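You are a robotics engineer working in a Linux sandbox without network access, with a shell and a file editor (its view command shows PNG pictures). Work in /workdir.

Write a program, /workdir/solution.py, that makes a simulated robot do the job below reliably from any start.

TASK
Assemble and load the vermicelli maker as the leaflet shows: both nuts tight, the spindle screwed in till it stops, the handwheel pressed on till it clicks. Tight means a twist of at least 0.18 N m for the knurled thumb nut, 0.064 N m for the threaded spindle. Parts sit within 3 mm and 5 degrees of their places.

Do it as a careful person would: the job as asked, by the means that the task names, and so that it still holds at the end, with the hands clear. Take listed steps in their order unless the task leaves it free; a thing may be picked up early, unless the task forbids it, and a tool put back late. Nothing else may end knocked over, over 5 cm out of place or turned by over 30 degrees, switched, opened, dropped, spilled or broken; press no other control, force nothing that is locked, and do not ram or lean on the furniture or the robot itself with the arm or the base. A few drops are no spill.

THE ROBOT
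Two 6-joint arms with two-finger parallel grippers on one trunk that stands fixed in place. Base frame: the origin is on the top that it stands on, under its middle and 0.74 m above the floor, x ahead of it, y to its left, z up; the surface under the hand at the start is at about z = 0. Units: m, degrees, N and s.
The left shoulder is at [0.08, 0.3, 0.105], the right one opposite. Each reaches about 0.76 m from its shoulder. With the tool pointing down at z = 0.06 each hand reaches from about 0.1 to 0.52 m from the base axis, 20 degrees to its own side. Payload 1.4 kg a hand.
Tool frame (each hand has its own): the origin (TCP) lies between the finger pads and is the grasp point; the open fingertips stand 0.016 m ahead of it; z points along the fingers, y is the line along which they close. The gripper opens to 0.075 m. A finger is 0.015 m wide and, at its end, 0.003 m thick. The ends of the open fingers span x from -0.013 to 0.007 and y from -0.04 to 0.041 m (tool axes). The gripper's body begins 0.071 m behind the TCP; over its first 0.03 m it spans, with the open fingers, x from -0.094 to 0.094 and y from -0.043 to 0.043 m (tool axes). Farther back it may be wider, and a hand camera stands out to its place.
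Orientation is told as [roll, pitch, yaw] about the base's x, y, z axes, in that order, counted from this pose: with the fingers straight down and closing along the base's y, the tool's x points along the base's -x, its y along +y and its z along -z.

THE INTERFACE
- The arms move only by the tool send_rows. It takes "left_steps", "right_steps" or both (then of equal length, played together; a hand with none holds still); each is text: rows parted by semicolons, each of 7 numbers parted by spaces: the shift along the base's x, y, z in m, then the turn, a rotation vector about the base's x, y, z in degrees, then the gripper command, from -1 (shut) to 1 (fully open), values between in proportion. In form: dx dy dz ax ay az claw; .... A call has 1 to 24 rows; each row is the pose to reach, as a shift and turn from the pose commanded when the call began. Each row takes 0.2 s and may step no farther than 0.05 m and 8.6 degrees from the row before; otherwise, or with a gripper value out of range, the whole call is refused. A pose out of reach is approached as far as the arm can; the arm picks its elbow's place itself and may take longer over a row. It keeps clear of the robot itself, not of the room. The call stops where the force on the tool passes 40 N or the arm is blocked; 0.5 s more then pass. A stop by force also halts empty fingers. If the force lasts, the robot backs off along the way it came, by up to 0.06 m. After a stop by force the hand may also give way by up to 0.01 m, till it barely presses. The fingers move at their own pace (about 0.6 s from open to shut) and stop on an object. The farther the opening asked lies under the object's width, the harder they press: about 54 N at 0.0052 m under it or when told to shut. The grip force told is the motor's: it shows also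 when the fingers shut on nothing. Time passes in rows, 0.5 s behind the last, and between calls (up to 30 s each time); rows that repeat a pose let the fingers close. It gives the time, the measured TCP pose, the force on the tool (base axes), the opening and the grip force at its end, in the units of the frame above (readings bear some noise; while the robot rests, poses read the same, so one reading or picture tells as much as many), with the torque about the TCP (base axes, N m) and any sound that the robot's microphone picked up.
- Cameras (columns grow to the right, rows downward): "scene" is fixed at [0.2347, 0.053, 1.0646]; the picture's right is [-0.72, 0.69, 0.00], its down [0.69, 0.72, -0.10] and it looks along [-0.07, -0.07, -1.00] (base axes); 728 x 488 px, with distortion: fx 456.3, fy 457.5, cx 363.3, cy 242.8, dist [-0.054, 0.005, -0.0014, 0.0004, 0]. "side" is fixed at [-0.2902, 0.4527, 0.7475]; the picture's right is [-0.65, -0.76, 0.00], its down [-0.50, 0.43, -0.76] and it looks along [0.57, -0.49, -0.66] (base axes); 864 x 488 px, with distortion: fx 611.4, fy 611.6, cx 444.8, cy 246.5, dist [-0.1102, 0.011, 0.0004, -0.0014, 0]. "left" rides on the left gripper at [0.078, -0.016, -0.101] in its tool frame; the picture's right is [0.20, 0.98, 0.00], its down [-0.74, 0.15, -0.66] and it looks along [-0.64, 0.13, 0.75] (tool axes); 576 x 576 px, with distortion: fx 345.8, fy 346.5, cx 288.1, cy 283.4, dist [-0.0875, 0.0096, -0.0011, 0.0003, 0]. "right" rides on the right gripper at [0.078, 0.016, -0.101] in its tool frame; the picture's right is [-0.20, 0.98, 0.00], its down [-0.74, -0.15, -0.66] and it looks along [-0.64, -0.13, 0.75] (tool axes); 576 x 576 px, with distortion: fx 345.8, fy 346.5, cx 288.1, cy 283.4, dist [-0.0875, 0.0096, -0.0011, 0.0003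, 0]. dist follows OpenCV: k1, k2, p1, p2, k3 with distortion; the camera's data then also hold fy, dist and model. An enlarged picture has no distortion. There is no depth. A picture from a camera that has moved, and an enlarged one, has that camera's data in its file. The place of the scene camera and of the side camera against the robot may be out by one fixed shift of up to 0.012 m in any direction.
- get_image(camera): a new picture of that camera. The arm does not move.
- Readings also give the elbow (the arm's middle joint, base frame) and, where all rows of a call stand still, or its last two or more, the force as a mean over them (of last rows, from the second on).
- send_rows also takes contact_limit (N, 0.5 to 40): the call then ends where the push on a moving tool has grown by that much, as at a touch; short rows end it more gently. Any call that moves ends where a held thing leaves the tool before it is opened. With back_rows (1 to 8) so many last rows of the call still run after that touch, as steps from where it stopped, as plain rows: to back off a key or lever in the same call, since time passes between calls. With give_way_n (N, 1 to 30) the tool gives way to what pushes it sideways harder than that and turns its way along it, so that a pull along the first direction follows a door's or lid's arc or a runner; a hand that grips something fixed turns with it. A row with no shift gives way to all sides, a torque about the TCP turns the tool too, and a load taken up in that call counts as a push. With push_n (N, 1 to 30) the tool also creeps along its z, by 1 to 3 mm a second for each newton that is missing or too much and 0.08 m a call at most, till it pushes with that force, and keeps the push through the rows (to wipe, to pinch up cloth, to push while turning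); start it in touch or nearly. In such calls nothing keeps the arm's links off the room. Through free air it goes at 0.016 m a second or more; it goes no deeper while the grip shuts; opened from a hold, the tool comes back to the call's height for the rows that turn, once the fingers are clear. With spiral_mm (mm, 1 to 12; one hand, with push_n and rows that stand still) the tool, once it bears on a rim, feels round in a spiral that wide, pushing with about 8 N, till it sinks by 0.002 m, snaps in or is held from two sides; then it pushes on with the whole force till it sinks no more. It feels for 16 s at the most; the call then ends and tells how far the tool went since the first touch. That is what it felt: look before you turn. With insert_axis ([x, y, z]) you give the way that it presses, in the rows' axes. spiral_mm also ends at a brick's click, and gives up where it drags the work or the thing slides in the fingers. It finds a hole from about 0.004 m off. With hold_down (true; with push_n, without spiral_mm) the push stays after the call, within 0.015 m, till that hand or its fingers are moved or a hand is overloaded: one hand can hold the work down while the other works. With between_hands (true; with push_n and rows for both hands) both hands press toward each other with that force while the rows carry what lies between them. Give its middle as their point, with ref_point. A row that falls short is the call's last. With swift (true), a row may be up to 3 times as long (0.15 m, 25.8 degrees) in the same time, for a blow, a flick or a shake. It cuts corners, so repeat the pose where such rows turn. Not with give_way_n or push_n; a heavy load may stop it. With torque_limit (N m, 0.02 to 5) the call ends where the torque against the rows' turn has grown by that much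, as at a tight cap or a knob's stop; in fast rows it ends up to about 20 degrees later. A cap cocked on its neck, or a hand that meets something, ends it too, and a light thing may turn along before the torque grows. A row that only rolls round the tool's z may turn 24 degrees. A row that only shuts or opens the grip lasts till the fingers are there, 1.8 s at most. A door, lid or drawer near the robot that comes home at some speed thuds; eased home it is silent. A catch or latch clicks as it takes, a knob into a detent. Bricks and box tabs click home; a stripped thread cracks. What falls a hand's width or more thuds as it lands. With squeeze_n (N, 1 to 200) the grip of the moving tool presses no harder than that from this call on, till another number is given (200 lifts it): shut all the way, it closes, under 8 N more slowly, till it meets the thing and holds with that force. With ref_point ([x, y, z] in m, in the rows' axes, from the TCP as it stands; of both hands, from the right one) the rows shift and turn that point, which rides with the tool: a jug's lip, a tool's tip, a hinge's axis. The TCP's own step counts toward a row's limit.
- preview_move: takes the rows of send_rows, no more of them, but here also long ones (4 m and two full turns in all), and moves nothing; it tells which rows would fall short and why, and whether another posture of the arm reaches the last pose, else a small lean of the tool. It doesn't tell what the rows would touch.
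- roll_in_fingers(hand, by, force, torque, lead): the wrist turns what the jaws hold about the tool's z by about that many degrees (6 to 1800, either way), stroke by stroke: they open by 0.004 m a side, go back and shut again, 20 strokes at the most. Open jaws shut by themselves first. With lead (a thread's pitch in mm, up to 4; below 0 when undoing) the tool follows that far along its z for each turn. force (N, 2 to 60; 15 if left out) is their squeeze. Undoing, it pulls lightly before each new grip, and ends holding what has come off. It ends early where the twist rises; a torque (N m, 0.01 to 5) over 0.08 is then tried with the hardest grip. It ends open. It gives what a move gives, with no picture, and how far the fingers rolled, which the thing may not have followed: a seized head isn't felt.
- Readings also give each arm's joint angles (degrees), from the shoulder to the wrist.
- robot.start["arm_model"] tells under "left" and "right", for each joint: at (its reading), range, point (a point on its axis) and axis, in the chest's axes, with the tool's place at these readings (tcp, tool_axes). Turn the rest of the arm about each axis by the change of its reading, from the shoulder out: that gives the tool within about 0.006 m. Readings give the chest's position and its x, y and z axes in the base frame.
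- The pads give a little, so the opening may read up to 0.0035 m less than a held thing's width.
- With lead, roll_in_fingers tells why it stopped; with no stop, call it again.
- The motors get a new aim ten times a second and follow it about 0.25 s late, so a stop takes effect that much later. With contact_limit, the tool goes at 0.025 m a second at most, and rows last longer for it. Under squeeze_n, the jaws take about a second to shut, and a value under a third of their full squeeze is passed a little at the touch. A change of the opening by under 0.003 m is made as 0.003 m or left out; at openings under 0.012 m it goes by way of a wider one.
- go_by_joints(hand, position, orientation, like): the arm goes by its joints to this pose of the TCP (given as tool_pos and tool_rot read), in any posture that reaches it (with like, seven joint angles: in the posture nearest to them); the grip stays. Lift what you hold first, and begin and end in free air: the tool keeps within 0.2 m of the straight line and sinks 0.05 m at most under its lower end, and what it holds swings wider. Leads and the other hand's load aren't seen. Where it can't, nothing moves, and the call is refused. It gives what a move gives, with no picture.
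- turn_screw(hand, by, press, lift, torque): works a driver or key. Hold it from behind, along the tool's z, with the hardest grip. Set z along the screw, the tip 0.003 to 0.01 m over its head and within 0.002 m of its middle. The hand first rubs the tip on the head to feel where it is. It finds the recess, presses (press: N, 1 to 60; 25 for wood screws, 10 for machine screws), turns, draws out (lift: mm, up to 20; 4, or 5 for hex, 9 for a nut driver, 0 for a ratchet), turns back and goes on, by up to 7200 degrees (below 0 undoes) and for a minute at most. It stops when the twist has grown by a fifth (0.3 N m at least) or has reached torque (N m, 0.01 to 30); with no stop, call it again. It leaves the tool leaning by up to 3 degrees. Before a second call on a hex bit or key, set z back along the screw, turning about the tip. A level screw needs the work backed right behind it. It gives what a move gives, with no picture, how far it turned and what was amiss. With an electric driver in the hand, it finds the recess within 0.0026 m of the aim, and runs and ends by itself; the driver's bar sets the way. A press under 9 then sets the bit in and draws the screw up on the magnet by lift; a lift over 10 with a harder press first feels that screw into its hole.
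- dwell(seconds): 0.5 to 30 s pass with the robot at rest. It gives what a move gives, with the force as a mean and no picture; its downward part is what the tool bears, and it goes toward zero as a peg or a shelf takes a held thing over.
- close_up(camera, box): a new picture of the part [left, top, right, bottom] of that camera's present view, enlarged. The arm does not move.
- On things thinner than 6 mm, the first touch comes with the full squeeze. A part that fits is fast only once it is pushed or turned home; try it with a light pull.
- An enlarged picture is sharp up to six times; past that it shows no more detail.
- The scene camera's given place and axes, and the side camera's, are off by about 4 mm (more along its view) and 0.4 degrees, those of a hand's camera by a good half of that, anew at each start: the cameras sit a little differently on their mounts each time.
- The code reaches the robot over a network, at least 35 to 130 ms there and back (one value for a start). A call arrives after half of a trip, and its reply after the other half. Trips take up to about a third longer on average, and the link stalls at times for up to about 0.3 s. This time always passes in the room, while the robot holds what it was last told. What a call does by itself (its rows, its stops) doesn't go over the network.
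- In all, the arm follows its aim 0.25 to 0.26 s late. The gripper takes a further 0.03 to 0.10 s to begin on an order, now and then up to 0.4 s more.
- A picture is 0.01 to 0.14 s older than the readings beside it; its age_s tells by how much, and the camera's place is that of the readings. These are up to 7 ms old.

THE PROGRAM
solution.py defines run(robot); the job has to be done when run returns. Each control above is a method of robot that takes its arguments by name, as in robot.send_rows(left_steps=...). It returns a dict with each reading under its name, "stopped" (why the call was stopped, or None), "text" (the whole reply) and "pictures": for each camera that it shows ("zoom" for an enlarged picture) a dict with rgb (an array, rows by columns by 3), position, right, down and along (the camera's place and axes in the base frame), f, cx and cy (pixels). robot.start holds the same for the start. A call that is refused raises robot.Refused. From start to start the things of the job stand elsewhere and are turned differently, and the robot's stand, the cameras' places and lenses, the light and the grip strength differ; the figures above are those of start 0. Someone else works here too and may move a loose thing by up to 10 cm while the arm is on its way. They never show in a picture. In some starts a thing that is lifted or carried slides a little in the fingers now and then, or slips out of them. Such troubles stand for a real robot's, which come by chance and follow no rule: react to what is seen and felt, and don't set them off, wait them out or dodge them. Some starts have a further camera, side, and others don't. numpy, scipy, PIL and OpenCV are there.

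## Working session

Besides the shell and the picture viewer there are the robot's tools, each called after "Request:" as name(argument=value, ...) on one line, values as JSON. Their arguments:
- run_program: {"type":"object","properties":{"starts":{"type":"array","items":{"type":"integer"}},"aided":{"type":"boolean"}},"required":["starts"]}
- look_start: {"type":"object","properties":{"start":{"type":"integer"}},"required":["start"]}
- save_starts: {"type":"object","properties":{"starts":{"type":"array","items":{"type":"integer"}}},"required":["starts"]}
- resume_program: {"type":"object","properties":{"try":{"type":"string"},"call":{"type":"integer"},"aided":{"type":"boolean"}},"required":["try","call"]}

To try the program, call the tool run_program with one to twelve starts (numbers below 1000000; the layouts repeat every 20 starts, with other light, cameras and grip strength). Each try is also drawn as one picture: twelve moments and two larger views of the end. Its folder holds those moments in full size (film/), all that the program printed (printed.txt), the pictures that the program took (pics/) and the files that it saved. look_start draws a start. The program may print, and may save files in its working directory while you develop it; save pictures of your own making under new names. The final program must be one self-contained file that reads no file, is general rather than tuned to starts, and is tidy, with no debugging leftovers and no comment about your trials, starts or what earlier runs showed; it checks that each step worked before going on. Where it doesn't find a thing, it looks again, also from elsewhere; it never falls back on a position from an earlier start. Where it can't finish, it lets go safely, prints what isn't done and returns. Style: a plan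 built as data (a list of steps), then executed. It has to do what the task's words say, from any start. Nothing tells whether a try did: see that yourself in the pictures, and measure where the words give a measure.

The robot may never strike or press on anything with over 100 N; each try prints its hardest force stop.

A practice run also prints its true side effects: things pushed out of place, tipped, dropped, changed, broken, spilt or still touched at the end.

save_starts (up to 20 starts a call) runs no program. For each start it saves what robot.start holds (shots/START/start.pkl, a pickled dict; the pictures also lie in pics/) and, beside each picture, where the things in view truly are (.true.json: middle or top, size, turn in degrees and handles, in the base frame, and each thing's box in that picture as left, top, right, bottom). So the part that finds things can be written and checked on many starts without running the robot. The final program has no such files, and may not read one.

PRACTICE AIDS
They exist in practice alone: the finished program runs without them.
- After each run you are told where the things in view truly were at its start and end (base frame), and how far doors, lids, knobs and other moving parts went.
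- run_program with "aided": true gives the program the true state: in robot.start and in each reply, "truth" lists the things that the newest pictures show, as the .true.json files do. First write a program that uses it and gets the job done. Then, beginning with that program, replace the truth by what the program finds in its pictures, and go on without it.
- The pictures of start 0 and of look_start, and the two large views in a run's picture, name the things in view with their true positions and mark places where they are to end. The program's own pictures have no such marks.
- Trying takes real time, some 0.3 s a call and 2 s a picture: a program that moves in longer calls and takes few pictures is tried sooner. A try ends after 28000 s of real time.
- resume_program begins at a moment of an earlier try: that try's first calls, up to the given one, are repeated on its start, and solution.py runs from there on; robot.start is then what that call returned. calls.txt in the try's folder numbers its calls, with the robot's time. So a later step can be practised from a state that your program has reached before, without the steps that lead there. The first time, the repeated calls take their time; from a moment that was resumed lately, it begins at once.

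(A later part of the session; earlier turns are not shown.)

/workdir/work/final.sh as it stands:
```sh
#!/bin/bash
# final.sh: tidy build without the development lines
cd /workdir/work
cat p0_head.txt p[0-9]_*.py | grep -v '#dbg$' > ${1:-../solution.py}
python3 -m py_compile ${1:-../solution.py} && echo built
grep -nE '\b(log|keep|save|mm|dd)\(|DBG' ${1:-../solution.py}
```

```bash
cd /workdir/work; ./final.sh; cat p9_job.py | sed -n 1,420p
```

```text
built


# ---------------------------------------------------------------- the plan

@dataclass
class Step:
    """One thing to do. Heights are those of the part's foot, in the stand's frame (m, N, N m).

    The part begins to enter at mouth and ends at place; onto names the part that has the opening for it.
    With above_rim the fingers can't follow it in, and it drops the last bit. play is how far it can lie off centre.
    """
    action: str
    part: str
    mouth: float
    place: float
    side: float = 0.0
    onto: str = None
    above_rim: bool = False
    play: float = 0.0
    pitch: float = 0.0
    twist: float = 0.0
    force: float = 0.0

    @property
    def kind(self):
        return self.part.split()[-1]


PLAN = [
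    Step("lay", "die", 0.056, 0.050, above_rim=True, play=0.0006),
    Step("lay", "barrel", 0.068, 0.054, onto="die", play=0.0008),
    Step("lay", "dough", 0.122, 0.054, onto="barrel", above_rim=True, play=0.002),
    Step("lay", "piston", 0.122, 0.112, onto="barrel", play=0.001),
    Step("lay", "crossbar", 0.163, 0.141, play=0.0013),
    Step("lay", "right nut", 0.163, 0.1587, side=-POST / 1000),
    Step("screw", "right nut", 0.1587, 0.151, side=-POST / 1000, pitch=0.00125, twist=0.18),
    Step("lay", "left nut", 0.163, 0.1587, side=POST / 1000),
    Step("screw", "left nut", 0.1587, 0.151, side=POST / 1000, pitch=0.00125, twist=0.18),
    Step("lay", "spindle", 0.157, 0.146, onto="crossbar"),
    Step("screw", "spindle", 0.146, 0.1363, onto="crossbar", pitch=0.00175, twist=0.064),
    Step("press", "handwheel", 0.2303, 0.2163, onto="spindle", force=36.0),
]


# ---------------------------------------------------------------- choosing how to hold a part

HOVER = 0.005
ENOUGH_ROOM = 0.005
WIDE, NARROW, EMPTY = 0.022, 0.008, 0.0012


@dataclass
class Hold:
    """A way to take a part that lies at T; tool is in the part's frame, worth is mostly the room round the hand (m)."""
    worth: float
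    arm: Arm
    grip: Grip
    T: np.ndarray
    tool: np.ndarray


def comfort(arm, joints):
    """A little worth (m) for postures that keep away from the joints' ends."""
    margin = min(arm.chain.margin(q) for q in joints)
    return 0.0002 * min(margin, 12) + 0.0007 * min(margin - 6, 0) - 0.00002 * abs(joints[0][5])


def within_wrist(arm, tool):
    """A quick test that leaves out the attitudes which face the arm's own foot."""
    outward = unit(tool[:2, 3] - arm.chain.base[:2])
    return outward @ tool[:2, 2] > -0.7 and np.hypot(*tool[:2, 2]) - outward @ tool[:2, 0] > -0.4


class Planner:
    """Rates the ways to pick up, put in and set down the part of one step."""

    def __init__(self, cell, step):
        self.cell, self.step, self.shape = cell, step, SHAPES[step.kind]
        self.axis = (0.0, step.side)

    @property
    def centre(self):
        """Where the opening for the part is, in the stand's frame."""
        under = self.cell.mounted.get(self.step.onto)
        return np.array([*(self.axis if under is None else under.T[:2, 3]), self.step.mouth])

    def near_centre(self, position, within):
        """A position, drawn sideways to within so much of the opening's axis."""
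        off = position[:2] - self.centre[:2]
        return np.array([*(self.centre[:2] + unit(off) * min(np.linalg.norm(off), within)), position[2]])

    def lowest(self, grip, held):
        """How deep the hand may carry the part."""
        fingers = apply(inv(held), hand_skin(round(1000 * grip.width), 1, 3))
        over_rim = fingers[np.hypot(*fingers[:, :2].T) < self.shape.high[0] + 0.012, 2].min()
        return max(self.step.place, self.step.mouth - over_rim + 0.0015) if self.step.above_rim else self.step.place

    def placing(self, arm, grip, held, without=()):
        """How well the arm can put the part in, and the tool's pose over the mouth at the best turn about its axis."""
        cell, step, best, reserve = self.cell, self.step, (-np.inf, None), 0.0 if arm.load else 0.012
        obstacles = cell.obstacles(arm, without, with_arm=False)
        centre, lowest = self.centre, self.lowest(grip, held)
        for spin in (0, 180) if step.kind == "crossbar" else range(-180, 180, 10):
            high, low = (cell.stand @ pose([*centre[:2], z], rot([0, 0, spin])) @ inv(held) for z in (step.mouth + HOVER, lowest))
            joints = arm.reach_all([shifted(high, reserve * UP), low]) if within_wrist(arm, high) else None
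            if joints:
                room = min(arm.clearance(q, obstacles, gap=grip.opening(NARROW), spacing=6, loaded=False) for q in joints)
                pushing = arm.chain.margin(arm.chain.bearing(joints[1], apply(cell.stand, centre), -step.force * UP))
                worth = min(room, 0.016) + comfort(arm, joints) + 0.0005 * min(pushing - 3, 0)
                best = max(best, (worth, high), key=lambda o: o[0])
        return best

    def picking(self, arm, grip, T, tool, obstacles):
        """How well the arm can take a part that lies at T."""
        goal = T @ tool
        if goal[2, 2] > -0.45 or not within_wrist(arm, goal):
            return -np.inf
        joints = arm.reach_all([goal, goal @ pose([0, 0, -0.045]), shifted(goal, 0.035 * UP)])
        if not joints:
            return -np.inf
        room = min(arm.clearance(q, obstacles, gap=grip.opening(more), spacing=6)
                   for q, more in ((joints[0], WIDE), (joints[0], 0.0), (joints[1], WIDE)))
        sights = apply(T, around(self.shape.middle, 0.008))
        hidden = obstacles.hides(sights, apply(goal @ pose([0, 0, -0.035]), arm.mount[:3, 3]), 0.0).mean() if room > ENOUGH_ROOM else 0.0
        lever = abs(np.cross(apply(T, self.shape.middle) - apply(goal, PAD), UP) @ goal[:3, 1]) if grip.light else 0.0
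        return min(room, 0.016) + comfort(arm, joints) - 0.004 * abs(goal[2, 1]) - 0.005 * hidden - 0.8 * lever

    def pickings(self, arm, part, usual):
        """For each grip and lean, usual or not, the best way round the part."""
        obstacles = self.cell.obstacles(arm, [part], with_arm=False)
        ends = [part.T] + [turned(part.T, 180 * part.T[:3, 0], part.middle)] * (part.kind in REVERSIBLE)
        for grip, T in itertools.product(GRIPS[part.kind], ends):
            leans = grip.leans if usual else [lean for lean in range(-170, 181, 10) if lean not in grip.leans]
            for lean, sideways in itertools.product(leans, grip.sideways):
                tools = [grip.tool(spin, lean, sideways) for spin in grip.spins]
                fingers = apply(tools[0], hand_skin(round(1000 * grip.opening(0.006)), arm.mirror, 3))
                if usual or self.shape.distance(fingers).min() > 0.001:
                    worth, tool = max(((self.picking(arm, grip, T, tool, obstacles), tool) for tool in tools), key=lambda o: o[0])
                    if worth > ENOUGH_ROOM:
                        log('    picking', arm.side, grip.pads, lean, sideways, mm(worth)) if DBG.get('verbose') else None #dbg
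                        yield Hold(worth, arm, grip, T, tool)

    def direct_hold(self, part):
        """The hold that suits both the picking and the placing, if there is one."""
        options = []
        arms = sorted(self.cell.arms, key=lambda a: np.linalg.norm(a.chain.base - part.middle))
        for arm, usual in itertools.product(arms, (True, False)):
            for hold in self.pickings(arm, part, usual):
                placing = self.placing(arm, hold.grip, inv(hold.tool), [part])[0] if hold.tool[2, 2] < 0.2 else -np.inf
                if placing > ENOUGH_ROOM:
                    end_on = max(1 - angle(apply(hold.tool, arm.mount[:3, 3]), UP) / 30, 0)
                    manner = 0.003 * hold.tool[2, 2] ** 2 - 0.006 * end_on
                    options.append((min(hold.worth, placing) + 0.2 * (hold.worth + placing) + manner, hold))
                    log('  hold', arm.side, hold.grip.pads, round(angle(hold.tool[:3, 2], -UP)), mm(hold.worth), mm(placing)) #dbg
            if any(worth > 0.013 for worth, _ in options):
                break
        return max(options, key=lambda o: o[0], default=(0, None))[1]

    def attitudes(self, arm, grip, held):
        """The tool's leans at which it can set the part down, each with the part's pose; the most upright first."""
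        hand, options = hand_skin(round(1000 * grip.opening(WIDE)), arm.mirror, 10), []
        for lean in range(-60, 61, 5):
            T = lying_on(self.shape, leaning(0, lean) @ held[:3, :3], np.zeros(3))
            if (apply(T @ inv(held), hand)[:, 2] + fingertip_allowance(hand)).min() > 0.007:
                options.append(T)
        return sorted(options, key=tilt)

    def laying(self, arm, grip, held, without=()):
        """Where the arm can set the part down most nearly upright, or None."""
        obstacles, spots = self.cell.obstacles(arm, without, with_arm=False), self.cell.free_spots(arm)
        outline = self.shape.edges(UP, 0.008)[0]
        for T, spot, yaw in itertools.product(self.attitudes(arm, grip, held), spots, (0, 30, -30, 60, -60, 90, -90)):
            place = pose(spot, rot([0, 0, heading(spot - arm.chain.base) + yaw])) @ T
            tool = place @ inv(held)
            free = obstacles.distance(apply(place, outline) + 0.006 * UP).min() > 0.004
            joints = free and arm.reach_all([tool, shifted(tool, 0.03 * UP), tool @ pose([0, 0, -0.04])])
            if joints and all(arm.clearance(q, obstacles, gap=grip.opening(WIDE), loaded=False) > 0.007 for q in joints):
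                return place
        return None

    def turning_hold(self, part):
        """The hold with which a part can be set down most nearly upright, if that is any gain."""
        holds = [hold for arm in self.cell.arms for usual in (True, False) for hold in self.pickings(arm, part, usual)]
        bounds = [min(map(tilt, self.attitudes(hold.arm, hold.grip, inv(hold.tool))), default=180) for hold in holds]
        best, least = None, np.inf
        for bound, hold in sorted(zip(bounds, holds), key=lambda o: o[0] - 1000 * o[1].worth):
            place = self.laying(hold.arm, hold.grip, inv(hold.tool), [part]) if bound - 1000 * hold.worth < least else None
            if place is not None and tilt(place) < max(tilt(hold.T) - 30, 12) and tilt(place) - 1000 * hold.worth < least:
                best, least = hold, tilt(place) - 1000 * hold.worth
                log('  turning', hold.arm.side, hold.grip.pads, round(angle(hold.tool[:3, 2], -UP)), mm(hold.worth), round(tilt(place)), mm(place[:3, 3])) #dbg
        return best


class Strokes:
    """Turns a part on its thread, stroke by stroke, with the hand swinging about the thread's axis."""

    SQUEEZE_PER_TWIST = 90.0

    def __init__(self, planner, arm):
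        self.planner, self.arm, self.cell, step = planner, arm, planner.cell, planner.step
        self.grip = GRIPS[step.kind][0]
        self.open, self.axis = self.grip.opening(0.011), planner.centre[:2]
        obstacles = Group(self.cell.things(without=[self.cell.mounted[step.part]]))
        home = heading(apply(inv(self.cell.stand), arm.chain.base) - planner.centre) + 180
        options = [(-np.inf, None, 0, 0)]
        for lean in range(20, 46, 5):
            self.hold, run = self.grip.tool(0, lean), []
            for spin in home + np.arange(-110, 111, 5):
                joints = [arm.errors.joints(self.tool(spin, z)) for z in (step.place, step.mouth + 0.002)]
                free = all(margin > 5 for _, margin in joints) and arm.clearance(joints[0][0], obstacles, gap=self.open) > 0.008
                run = run + [spin] if free else []
                if run:
                    options.append((min(run[-1] - run[0], 130) - 0.5 * lean, self.hold, run[-1], max(run[0], run[-1] - 130)))
        self.worth, self.hold, self.first, self.last = max(options, key=lambda o: o[0])
        self.spin = self.middle = (self.first + self.last) / 2
        self.height, self.advance = step.mouth, step.pitch * (self.first - self.last) / 360

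    def tool(self, spin, height):
        return self.cell.stand @ pose([*self.axis, height], rot([0, 0, spin])) @ self.hold

    def aim_at(self, T):
        """Take the thread's axis and the part's height from where the part was seen."""
        foot = self.planner.near_centre(T[:3, 3], 0.0028)
        self.axis, self.height = foot[:2], foot[2]

    def arc(self, spin, stride, descent=0.0):
        """Rows that swing the hand on to another turn, sinking on the way."""
        count, rows = int(abs(spin - self.spin) / stride) + 2, [self.arm.aim]
        for turn, z in zip(np.linspace(self.spin, spin, count), self.height - np.linspace(0, descent, count)):
            rows.append(self.arm.errors.joints(self.tool(turn, z), rows[-1])[0])
        self.spin, self.height = spin, self.height - descent
        return rows[1:]

    def turn(self, count, squeeze):
        """Quick strokes with a light grip, which slips once the part is home."""
        for _ in range(count):
            back = self.arc(self.first, 17)
            forth = self.arc(self.last, 17, np.clip(self.height - self.planner.step.place, 0, self.advance))
            self.arm.follow(back + [back[-1]] + forth, [self.open] * (len(back) + 1) + [0.0] * len(forth), swift=True, squeeze_n=squeeze)
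            log('    stroke', mm(self.height), mm(self.arm.gap), self.arm.reading[self.arm.side + '_moment']) #dbg
        self.release()

    def release(self):
        self.arm.grip(self.open)
        self.arm.follow(self.arc(self.middle, 7))

    def resistance(self, count):
        """The torques against a slow turn, as the motors tell them."""
        torques = []
        for _ in range(count):
            self.arm.follow(self.arc(self.spin - 7, 1.0))
            torques.append(self.arm.reading[self.arm.side + "_moment"][2])
        log('    resistance', torques, mm(self.arm.gap), self.arm.reading[self.arm.side + '_grasp_force']) #dbg
        return torques

    def tighten(self, twist):
        """Turn slowly with a grip that slips at about this twist. Gives the greatest twist felt beyond the arm's friction."""
        self.arm.follow(self.arc(min(self.middle + 38, self.first), 7))
        friction = np.mean(self.resistance(3))
        self.arm.grip(0.0, squeeze_n=self.SQUEEZE_PER_TWIST * twist)
        felt = max(self.resistance(5)) - friction
        self.release()
        return felt


# ---------------------------------------------------------------- carrying out a step

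class Worker:
    """Carries out one step with whichever arm suits it; the other arm watches."""

    ATTEMPTS = 10

    def __init__(self, survey, step):
        self.survey, self.cell, self.step = survey, survey.cell, step
        self.planner, self.shape = Planner(survey.cell, step), SHAPES[step.kind]
        self.arm = self.part = self.hold = self.grip = self.last_seen = None
        self.over_stand = self.entered = False
        self.clicks, self.posts = self.cell.clicks, []

    def carry_out(self):
        """Do the step; when something goes wrong, go on from wherever the part then is."""
        for attempt in range(self.ATTEMPTS):
            try:
                if attempt:
                    self.recover()
                return getattr(self, self.step.action)()
            except Trouble as trouble:
                print(f"{self.step.action} the {self.step.part}: {trouble}")
                log('TROUBLE', trouble) #dbg
        raise Trouble(f"{self.ATTEMPTS} attempts failed")

    @property
    def holding(self):
        return self.arm is not None and self.arm.load is not None

    @property
    def clicked(self):
        return self.cell.clicks > self.clicks

    def recover(self):
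        """Get both arms into free room. A part that has entered its opening is left there."""
        cell, arm = self.cell, self.arm
        if self.holding and (self.entered or arm.gap < EMPTY):
            arm.load = None
        if self.holding:
            self.see_load()
        if self.entered and self.part not in cell.loose.values():
            self.part.T = cell.stand @ self.part.T
            cell.add_loose(self.part)
        if arm:
            with contextlib.suppress(Trouble):
                cell.other(arm).back_off()
            with contextlib.suppress(Trouble):
                self.withdraw()
        for arm in cell.arms:
            with contextlib.suppress(Trouble):
                arm.back_off()
        self.survey.find_stand()

    def withdraw(self):
        """Draw the empty hand back from the part, or the held part up from the mouth."""
        arm = self.arm
        if not self.holding:
            self.last_seen = arm.T[:3, 3] if self.last_seen is None else self.last_seen
            arm.grip(max(arm.opening, self.grip.opening(NARROW)))
            arm.draw_back(0.03)
        elif np.hypot(*(self.carried[:2, 3] - self.planner.centre[:2])) < 0.02:
            self.rise()

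    # ------------------------------------------------ picking up and setting down

    @property
    def look(self):
        """The part's shape as it shows now: the fingers flatten a soft one."""
        if self.holding and self.grip.light:
            return Squashed(self.shape, self.arm.held[1, :3], np.clip((self.arm.gap + 0.0007) / self.grip.width, 0.7, 1.0))
        return self.shape

    def gripped(self):
        return -0.25 * self.grip.width - 0.001 < self.arm.gap - self.grip.width < 0.004

    def see_part(self, search):
        """Fit the lying part in a new picture of the working hand."""
        cell, part = self.cell, self.part
        view = self.arm.eye.zoom(around(part.middle, part.radius + search + 0.005))
        blockers = cell.hands(self.arm.eye) + cell.things(without=[part], with_cloth=False)
        prior = stiffness((0.005, 0.005, 0.003), 5.0)

        def best(guesses):
            return max((fit(self.shape, T, [view], prior, blockers, coarse=2) for T in guesses), key=lambda f: f.score)

        found = best(fit(self.shape, part.T, [view], prior, blockers, share * search).T for share in (0.3, 0.6, 1.0))
        if found.score < 0.6 and found.count > 25:
            other = best(identify(part.kind, T, view, blockers, cell.supports()).T for T in (part.T, found.T))
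            found = other if other.score > max(found.score + 0.03, 0.65 if angle(other.T[:3, 2], part.T[:3, 2]) > 20 else 0) else found
        log('  see', part.kind, round(found.score, 2), found.count, dd(found.T, part.T), 'z', mm(found.T[2, 3]), 'tilt', round(tilt(found.T), 1)); keep('see' + part.kind, self.shape, found.T, [view], blockers) #dbg
        if found.count > 25:
            if found.score < 0.45:
                self.survey.disproved.append(cell.loose.pop(part.name))
                raise Trouble("it is not where it was")
            part.T, part.eye = found.T, self.arm.eye

    def see_load(self):
        """Fit the held part in the picture of its own hand. Gives whether it was found there, or is hidden from the camera."""
        arm = self.arm
        T = arm.T @ arm.held
        view = arm.eye.zoom(around(apply(T, self.shape.middle), self.part.radius + 0.012))
        blockers = self.cell.hands(arm.eye, without=arm.load) + self.cell.things(with_cloth=False)
        prior = stiffness((0.003, 0.001, 0.003), (2.0, 8.0, 2.0), arm.T)
        found = fit_in_depth(self.look, T, [view], prior, blockers, view.eye, (-0.005, 0, 0.005))
        if found.score < 0.6 and found.count > 25:
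            slid = [fit(self.look, turned(T @ pose([0, 0, -drop]), by * arm.T[:3, 1], apply(arm.T, PAD)), [view], prior, blockers, 0.008)
                    for drop in (0, 0.006, 0.012) for by in range(-90, 91, 15)]
            found = max([found] + [f for f in slid if f.count > 0.6 * found.count], key=lambda f: f.score + 0.08 * (f is found))
        log('  load', self.part.kind, round(found.score, 2), found.count, dd(inv(arm.T) @ found.T, arm.held), 'gap', mm(arm.gap)); keep('load' + self.part.kind, self.look, found.T, [view], blockers) #dbg
        if found.score > 0.4 and found.count > 25:
            arm.held = inv(arm.T) @ found.T
        return found.score > 0.4 or found.count <= 25

    def sits_well(self):
        """Whether the part is in the fingers much as it was taken."""
        if self.arm.gap < EMPTY:
            raise Trouble("it slipped out of the fingers")
        seen = self.see_load()
        slid = apply(inv(self.arm.held), PAD)[2] - self.grip.pads
        swung = angle(self.arm.held[:3, 2], self.hold.tool[2, :3])
        log('  sits', mm(slid), round(swung)) #dbg
        return seen and self.gripped() and slid < 0.009 and swung < 15

    def suits(self, search, allowance):
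        """Look at the lying part. Gives whether the hold still suits it, with so much less room than planned."""
        self.see_part(search)
        obstacles = self.cell.obstacles(self.arm, [self.part], with_arm=False)
        worth = self.planner.picking(self.arm, self.grip, self.part.T, self.hold.tool, obstacles)
        log('  worth', mm(self.hold.worth), mm(worth)) #dbg
        return worth > min(self.hold.worth, 0.012) - allowance

    def take(self, hold):
        """Go to the part, look at it from far and near, and pick it up unless it needs another hold."""
        cell, arm, part = self.cell, hold.arm, self.part
        self.hold, self.arm, self.grip, part.T = hold, arm, hold.grip, hold.T
        cell.tuck(cell.other(arm))
        arm.grip(self.grip.opening(WIDE))
        over = (arm.reach(hold.T @ hold.tool @ pose([0, 0, -back])) for back in (0.1, 0.08, 0.06, 0.045))
        arm.travel(next((q for q in over if q is not None), None))
        if self.suits(0.016, 0.003):
            arm.glide(part.T @ hold.tool @ pose([0, 0, -0.035]))
            if self.suits(0.007, 0.007):
                self.pick_up(part.T @ hold.tool)

    def pick_up(self, tool):
        arm, part, grip = self.arm, self.part, self.grip
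        arm.settle(tool @ pose([0, 0, -0.025]), within=0.002)
        arm.ease(arm.line(tool, 14))
        for more in (0.0, 1.0, 2.0):
            arm.grip(0.0, squeeze_n=grip.squeeze + more)
            arm.follow([arm.aim] * 3)
            log('  gap', mm(arm.gap), arm.reading[arm.side + '_grasp_force'], dd(arm.T, tool)) #dbg
            if not grip.light or arm.gap < 0.86 * grip.width:
                break
```

```bash
cd /workdir/work; sed -n 420,810p p9_job.py
```

```text
                break
        if not self.gripped():
            arm.grip(grip.opening(WIDE))
            arm.glide(tool @ pose([0, 0, -0.04]))
            raise Trouble("the fingers missed it")
        arm.load, arm.held, self.last_seen = self.cell.loose.pop(part.name), inv(self.hold.tool), None
        in_holder = part.kind == "spindle" and tilt(part.T) < 20
        arm.follow(arm.line(shifted(tool, 0.045 * part.T[:3, 2] if in_holder else 0.035 * UP), 8))

    def set_down(self):
        """Put the held part on a free spot, as nearly upright as the arm can."""
        arm = self.arm
        place = self.planner.laying(arm, self.grip, arm.held)
        if place is None:
            raise Trouble("no room to set it down")
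        arm.travel(arm.reach(shifted(place @ inv(arm.held), 0.03 * UP)))
        arm.settle(shifted(place @ inv(arm.held), 0.015 * UP), within=0.002)
        arm.ease(arm.pressing(arm.line(place @ inv(arm.held), 12), 0.5))
        log('  set down', dd(arm.T @ arm.held, place), round(tilt(place))) #dbg
        arm.grip(self.grip.opening(WIDE))
        self.part.T, self.part.eye, arm.load = levelled(place, place[:3, 3]) if tilt(place) < 40 else place, None, None
        self.cell.add_loose(self.part)
        self.over_stand = False
        arm.glide(arm.T @ pose([0, 0, -0.04]))

    def locate(self):
        """Make sure that a part of this step's kind is known, and that the other parts still lie where they did."""
        cell, survey, kind = self.cell, self.survey, self.step.kind
        if self.over_stand:
            self.search_stand()
        self.over_stand = self.entered = False
        if self.step.part in cell.mounted:
            return
        if survey.review() or kind in survey.missing():
            survey.look_over()
        if not cell.lying(kind):
            survey.search(kind, self.last_seen)
        if not cell.lying(kind):
            raise Trouble("it can't be found")

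    def fetch(self):
        """Take the part so that it can be put in. One that lies badly, or slides in the fingers, is first stood up."""
        cell, planner, direct = self.cell, self.planner, True
        for _ in range(8):
            if self.holding:
                if self.sits_well() and direct and planner.placing(self.arm, self.grip, self.arm.held)[0] > 0.002:
                    return
                self.set_down()
            self.locate()
            if self.step.part in cell.mounted:
                return
            self.part = min(cell.lying(self.step.kind), key=lambda t: tilt(t.T))
            self.last_seen = self.part.middle if self.last_seen is None else self.last_seen
            direct = planner.direct_hold(self.part)
            hold = direct or planner.turning_hold(self.part)
            if hold is None:
                self.survey.disproved.append(cell.loose.pop(self.part.name))
                raise Trouble("no way to take it")
            self.take(hold)
        raise Trouble("it can't be taken the right way")

    # ------------------------------------------------ watching the work at the stand

    def post_watcher(self, joints):
        """Bring the other hand's camera to where it sees the mouth from another side, clear of these postures.

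        Places from which an attempt has been watched already count for less.
        """
        cell, arm, watcher = self.cell, self.arm, self.cell.other(self.arm)
        target, corners = apply(cell.stand, self.planner.centre), cell.stand_corners()
        obstacles = Group(cell.things() + [piece for q in [arm.q, *joints] for piece in arm.body(q, berth=Arm.BERTH)])
        hiding = Group(cell.things(without=[self.part]) + arm.body(joints[0]))
        wanted, near = target + HOVER * UP + self.shape.edges(UP, 0.008)[0], around(target, 0.04)
        own_ray = apply(arm.errors.true(joints[0]), arm.mount[:3, 3]) - target

        def worth(option):
            q, camera = option
            tool = watcher.errors.true(q)
            apart = np.sin(np.radians(angle((camera - target) * (1, 1, 0), own_ray * (1, 1, 0))))
            fingers = hand_shape(75, watcher.mirror, False).hides(apply(inv(tool), near), watcher.mount[:3, 3], 0.0)
            in_picture = watcher.eye.first.inside(watcher.eye.pixels(corners, tool @ watcher.mount))
            return (0.6 * apart + 0.3 * in_picture.mean() - hiding.hides(wanted, camera, 0.001).mean() - fingers.mean()
                    - 2 * abs(np.linalg.norm(camera - target) - 0.26) + 10 * comfort(watcher, [q])
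                    - 0.2 * sum(np.abs(q - post).max() < 12 for post in self.posts))

        options = sorted(cell.viewpoints(watcher, target, (0.22, 0.26, 0.3, 0.34), (20, 32, 44)), key=worth, reverse=True)
        q = next((q for need in (0.03, 0.018) for q, _ in options if watcher.clearance(q, obstacles) > need), None)
        if q is None:
            raise Trouble("no place to watch from")
        self.posts.append(q)
        watcher.grip(FULL_OPENING)
        watcher.travel(q)

    def go_over(self, height):
        """Bring the working hand up to so high over its hovering pose, and post the watching one."""
        over = (self.arm.reach(shifted(self.cell.stand @ self.hover, share * height * UP)) for share in (1.0, 0.5, 0.0))
        self.cell.tuck(self.cell.other(self.arm))
        self.over_stand = True
        self.arm.travel(next((q for q in over if q is not None), None))
        self.post_watcher([self.arm.q])

    def pictures(self, wide):
        """Close pictures of the mouth from both hands, placed in the stand's frame."""
        cell, views, doubtful = self.cell, [], [] if self.holding else [self.part]
        for eye in (cell.other(self.arm).eye, self.arm.eye):
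            if wide:
                eye.stand = None
                view = eye.zoom(cell.stand_corners())
                found = cell.see_stand(eye, [view], 0.012, without=doubtful)
                log('  wide', eye.name, round(found.score, 2), found.count, dd(found.T, cell.stand)); keep('wide' + eye.name, cell.assembly(doubtful), found.T, [view], cell.hands(eye)) #dbg
                if found.score < 0.4:
                    raise Trouble("the stand is not where it was")
                eye.stand = found.T
            middle = apply(eye.stand, self.planner.centre + 0.25 * self.shape.high[2] * UP)
            view = eye.zoom(around(middle, max(0.045, self.part.radius + 0.012)))
            found = cell.see_stand(eye, [view], loose=(0.001, 0.15, 0.3), without=doubtful)
            log('  near', eye.name, round(found.score, 2), found.count, dd(found.T, eye.stand)); keep('near' + eye.name, cell.assembly(doubtful), found.T, [view], cell.hands(eye)) #dbg
            if found.score < 0.45 and not wide:
                return self.pictures(True)
            eye.stand, view.T = found.T, inv(found.T) @ view.T
            views.append(view)
        cell.stand = self.arm.eye.stand
        return views

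    @property
    def hand(self):
        """The working hand as a placed shape in the stand's frame."""
        return hand_shape(round(self.arm.gap * 1000), self.arm.mirror, False), inv(self.cell.stand) @ self.arm.T

    def measure(self, views, guesses, lean=4.0, search=0.0):
        """The best fit of the part in the pictures, in the stand's frame; lean is how far it may lean off the guesses."""
        prior = stiffness(max(0.003, search), (lean, lean, 4.0))
        blockers = [(self.cell.assembly(without=[self.part]), np.eye(4)), self.hand]
        fits = [fit(self.look, T, views, prior, blockers, search) for T in guesses]
        found = fit(self.look, max(fits, key=lambda f: f.score).T, views, prior, blockers, coarse=2)
        log('  part', round(found.score, 2), getattr(found, 'each', ''), found.count, dd(found.T, guesses[0]), 'at', mm(found.T[:3, 3] - self.planner.centre), 'tilt', round(tilt(found.T), 1), len(guesses)); keep('part' + self.part.kind, self.look, found.T, views, blockers) #dbg
        return found

    def sight(self, wide=False):
        """Measure with both hand cameras where the part is in the stand's frame."""
        arm, views = self.arm, self.pictures(wide)
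        guess = self.carried if self.holding else self.part.T
        doubt, lean = (unit(guess[:3, 3] - views[1].eye), 4.0) if self.holding else (UP, 0.3)
        found = self.measure(views, [guess], lean)
        if wide or found.score < 0.65:
            guesses = [shifted(guess, k * doubt) for k in (0, -0.008, -0.004, -0.002, 0.002, 0.004, 0.008)]
            others = self.measure(views, guesses, lean), self.measure(views, [guess], lean, 0.006)
            found = max(found, *others, key=lambda f: f.score)
        if found.score < 0.35:
            raise Trouble("it is lost from sight")
        if self.holding:
            arm.held = inv(arm.T) @ self.cell.stand @ found.T
        if self.holding and self.step.side and wide:
            self.see_stud(views, found.T)
        self.part.T = found.T if self.holding else pose(self.planner.near_centre(found.T[:3, 3], self.step.play))
        return found.T

    def see_stud(self, views, T):
        """Measure the stud under a part that hovers at T: the crossbar, which fills the pictures, has play on it."""
        blockers, prior = [self.hand, (self.shape, T)], stiffness((0.0015, 0.0015, 0.0005), 0.02)
        guesses = scattered(pose([0, self.step.side, 0]), 0.0012)
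        found = max((fit(SHAPES["stud"], guess, views, prior, blockers, coarse=2) for guess in guesses), key=lambda f: f.score)
        log('  stud', round(found.score, 2), found.count, dd(found.T, guesses[0])[:3]) #dbg
        if found.score > 0.6 and found.count > 15:
            self.planner.axis = found.T[:2, 3]

    def see_seated(self, wide, need):
        """Look at a part that was let go at the mouth, and count it as mounted if it sits in its place.

        Gives the fit that it has where it lies otherwise.
        """
        step, centre = self.step, self.planner.centre
        self.part.T = place = pose([*centre[:2], step.place])
        views = self.pictures(wide)
        seated = self.measure(views, scattered(place, 0.002), 0.02)
        other = seated
        if seated.score < 0.6:
            higher = [pose([*centre[:2], z]) for z in np.linspace(step.place, step.mouth, 4)]
            other = self.measure(views, higher + [turned(higher[-1], by * rot([0, 0, yaw])[:, 0]) for by in (12, 25) for yaw in range(0, 360, 60)])
        if other.score < 0.55:
            fallen = [lying_on(self.shape, R, centre) for R in attitudes(step.kind, (0, 45, 90, 180))]
            other = max(other, self.measure(views, fallen, 8.0, 0.014), key=lambda f: f.score)

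        def in_place(found):
            off = found.T[:3, 3] - place[:3, 3]
            return np.hypot(*off[:2]) < 0.0045 and abs(off[2]) < 0.0025 and tilt(found.T) < 6

        fits = in_place(seated) and seated.score > need and (in_place(other) or other.score < seated.score + 0.1)
        if self.clicked if step.force else fits:
            self.part.T = levelled(seated.T, self.planner.near_centre(np.append(seated.T[:2, 3], step.place), step.play))
            self.cell.mounted[step.part] = self.part
        return other

    def search_stand(self):
        """Look for a part that was let go at the mouth: it may be in its place or lie askew there."""
        self.arm.grip(FULL_OPENING)
        self.go_over(0.03)
        self.cell.forget(self.part)
        found = self.see_seated(True, 0.35 if self.entered else 0.52)
        if self.step.part not in self.cell.mounted and found.score > 0.55:
            self.part.T = self.cell.stand @ found.T
            self.cell.add_loose(self.part)

    # ------------------------------------------------ putting in

    @property
    def carried(self):
        """The held part's pose in the stand's frame, by the arm's readings."""
        return inv(self.cell.stand) @ self.arm.T @ self.arm.held

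    @property
    def height(self):
        return self.carried[2, 3]

    def tool_for(self, height):
        """The tool's pose that has the held part upright over the mouth, its foot at this height."""
        T = levelled(self.carried, [*self.planner.centre[:2], height])
        if self.step.kind == "crossbar":
            T = turned(T, [0, 0, -wrap(heading(T[:3, 0]), 180)])
        return self.cell.stand @ T @ inv(self.arm.held)

    def line_up(self, wide):
        """Hover the part just over the mouth, by sight."""
        for attempt in range(3):
            T = self.sight(wide and not attempt)
            off = np.linalg.norm(T[:2, 3] - self.planner.centre[:2])
            if off < 0.001 and tilt(T) < 1.0 and T[2, 3] < self.step.mouth + HOVER + 0.002:
                break
            self.arm.settle(self.tool_for(self.step.mouth + HOVER))

    def bring(self):
        arm = self.arm
        self.hover = inv(self.cell.stand) @ self.planner.placing(arm, self.grip, arm.held)[1]
        self.go_over(0.012)
        if not self.sits_well():
            raise Trouble("it has slid in the fingers")
        self.line_up(True)

    def lower(self, height, force=0.0):
        arm = self.arm
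        goal = self.tool_for(height)
        count = int(np.clip(np.linalg.norm(goal[:3, 3] - arm.T[:3, 3]) / 0.0012, 6, 16))
        arm.ease(arm.pressing(arm.line(goal, count, arm.q), force))
        log('  lowered', dd(arm.T, goal), arm.reading[arm.side + '_ft_force']) #dbg

    def rise(self):
        """Draw the held part straight up, clear of the mouth."""
        up = self.step.mouth + HOVER - self.height
        if up > 0:
            self.arm.ease(self.arm.line(shifted(self.arm.T, up * UP), 8, self.arm.q))

    def feel(self, radius, force):
        """Rub the part lightly round the mouth, in a spiral out and in again."""
        arm = self.arm
        goal, path = self.tool_for(self.step.mouth - 0.001), [arm.q]
        for share in np.linspace(0, 1, 38):
            offset = radius * np.sin(np.pi * share) * rot([0, 0, 1080 * share])[:, 0]
            path += arm.line(shifted(goal, offset), 1, path[-1])
        arm.ease(arm.pressing(path[1:], force))
        log('  felt', dd(arm.T, goal), arm.reading[arm.side + '_ft_force']) #dbg

    def work_down(self, height, within):
        """Lower the held part to a height, rubbing it free where it catches. Gives whether it got there."""
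        self.lower(height, 1.0)
        if self.height > height + 0.001:
            self.feel(self.spiral, 2.0)
        return self.sight()[2, 3] < height + within

    def insert(self):
        """Fetch the part and start it into its opening. Gives whether it is in the fingers; if not, it is in place."""
        step = self.step
        if step.part not in self.cell.mounted:
            self.fetch()
        if not self.holding:
            return False
        self.bring()
        for self.spiral in (0.002, 0.003, 0.004, 0.005):
            self.entered = self.work_down(step.mouth - 0.004, 0.002)
            if self.entered:
                return True
            self.rise()
            self.line_up(False)
        raise Trouble("it does not go in")

    def let_go(self):
        """Open the fingers, draw back and see that the part is in its place."""
        arm, step = self.arm, self.step
        arm.ease([arm.q] * 2, 1.0)
        arm.grip(self.grip.opening(NARROW))
        arm.load = None
        arm.follow(arm.line(arm.errors.true(arm.aim) @ pose([0, 0, -0.02]), 5))
        self.see_seated(False, 0.35)
        if step.part not in self.cell.mounted:
            raise Trouble("it is not in its place")

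    # ------------------------------------------------ the actions

    def lay(self):
        if self.insert():
            lowest = self.planner.lowest(self.grip, self.arm.held)
            for _ in range(2):
                if self.height > lowest + 0.0008:
                    self.lower(lowest, 0.0 if self.step.above_rim else 1.5)
                    if self.sight()[2, 3] > lowest + 0.002:
                        self.feel(0.002, 3.0)
            self.let_go()

    def press(self):
        if not self.clicked and self.insert():
            arm, aims = self.arm, []
            for force in np.linspace(3, self.step.force, 9):
                aims += arm.pressing(arm.line(self.tool_for(self.height), 1, arm.q), force)
                arm.follow(arm.trembling(list(np.linspace(arm.aim, aims[-1], 6)[1:]) + aims[-1:] * 4, 1.0, 0.6))
                log('  press', force, mm(self.height), arm.reading[arm.side + '_ft_force'], arm.reading[arm.side + '_moment'], round(arm.chain.margin(aims[-1]), 1), dd(arm.T, self.tool_for(self.height))) #dbg
                if self.clicked:
                    break
            arm.follow(list(np.linspace(arm.aim, aims[0], 10)))
            if not self.clicked:
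                raise Trouble("it does not click")
            self.sight()
            self.let_go()

    def screw(self):
        cell, step, last = self.cell, self.step, self.cell.last_arm
        self.part = cell.mounted[step.part]
        strokes = max((Strokes(self.planner, arm) for arm in cell.arms), key=lambda s: s.worth + 15 * (s.arm is last))
        if strokes.worth < 10:
            raise Trouble("no room to turn it")
        arm, strokes.height = strokes.arm, self.part.T[2, 3]
        self.arm, self.grip = arm, strokes.grip
        log('  strokes', arm.side, round(strokes.first), round(strokes.last), round(angle(strokes.hold[:3, 2], -UP))) #dbg
        if arm is not last:
            cell.tuck(cell.other(arm))
        spins = strokes.middle, *np.linspace(strokes.first, strokes.last, 6)
        self.post_watcher([arm.errors.joints(strokes.tool(spin, strokes.height))[0] for spin in spins])
        arm.grip(strokes.open)
        arm.travel(arm.errors.joints(strokes.tool(strokes.middle, strokes.height) @ pose([0, 0, -0.022]))[0])
        strokes.aim_at(self.sight(True))
        arm.ease(arm.line(strokes.tool(strokes.middle, strokes.height), 8))
        squeeze, twist = 9.0, 0.17 + step.twist
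        for _ in range(15):
            before, count = strokes.height, int(np.clip((strokes.height - step.place) / strokes.advance + 3, 3, 9))
            strokes.turn(count, squeeze)
            self.part.T[2, 3] = strokes.height
            strokes.aim_at(self.sight())
            followed = (before - strokes.height) / strokes.advance
            if strokes.height < step.place + 0.0015 and followed < count - 1.5:
                felt = strokes.tighten(twist)
                log('  tightened', twist, round(felt, 3)) #dbg
                if felt > 0.05 + step.twist:
                    return arm.follow(arm.line(arm.errors.true(arm.aim) @ pose([0, 0, -0.025]), 5))
                twist = min(1.15 * twist, 0.5)
            elif followed < 1:
                squeeze = min(1.6 * squeeze, 30.0)
        raise Trouble("it does not get tight")


def finish(cell, worker):
    """Set down what is still held and take the hands away."""
    try:
        if worker and worker.holding:
            worker.recover()
        if worker and worker.holding:
            worker.set_down()
        for arm in cell.arms:
            cell.tuck(arm)
    except Trouble as trouble:
        print(f"the hands could not be cleared: {trouble}")


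def run(robot):
    cell = Cell(robot)
    survey, worker, todo = Survey(cell), None, list(PLAN)
    try:
        survey.begin()
        while todo:
            log('STEP', todo[0].action, todo[0].part); save(cell, survey, f'before_{len(PLAN) - len(todo)}') #dbg
            worker = Worker(survey, todo[0])
            worker.carry_out()
            cell.last_arm = worker.arm
            todo.pop(0)
    except Trouble as trouble:
        print(f"stopped: {trouble}. Not done: " + ", ".join(f"{step.action} the {step.part}" for step in todo))
    finish(cell, worker)
    if not todo:
        print("the vermicelli maker is assembled and loaded")
```

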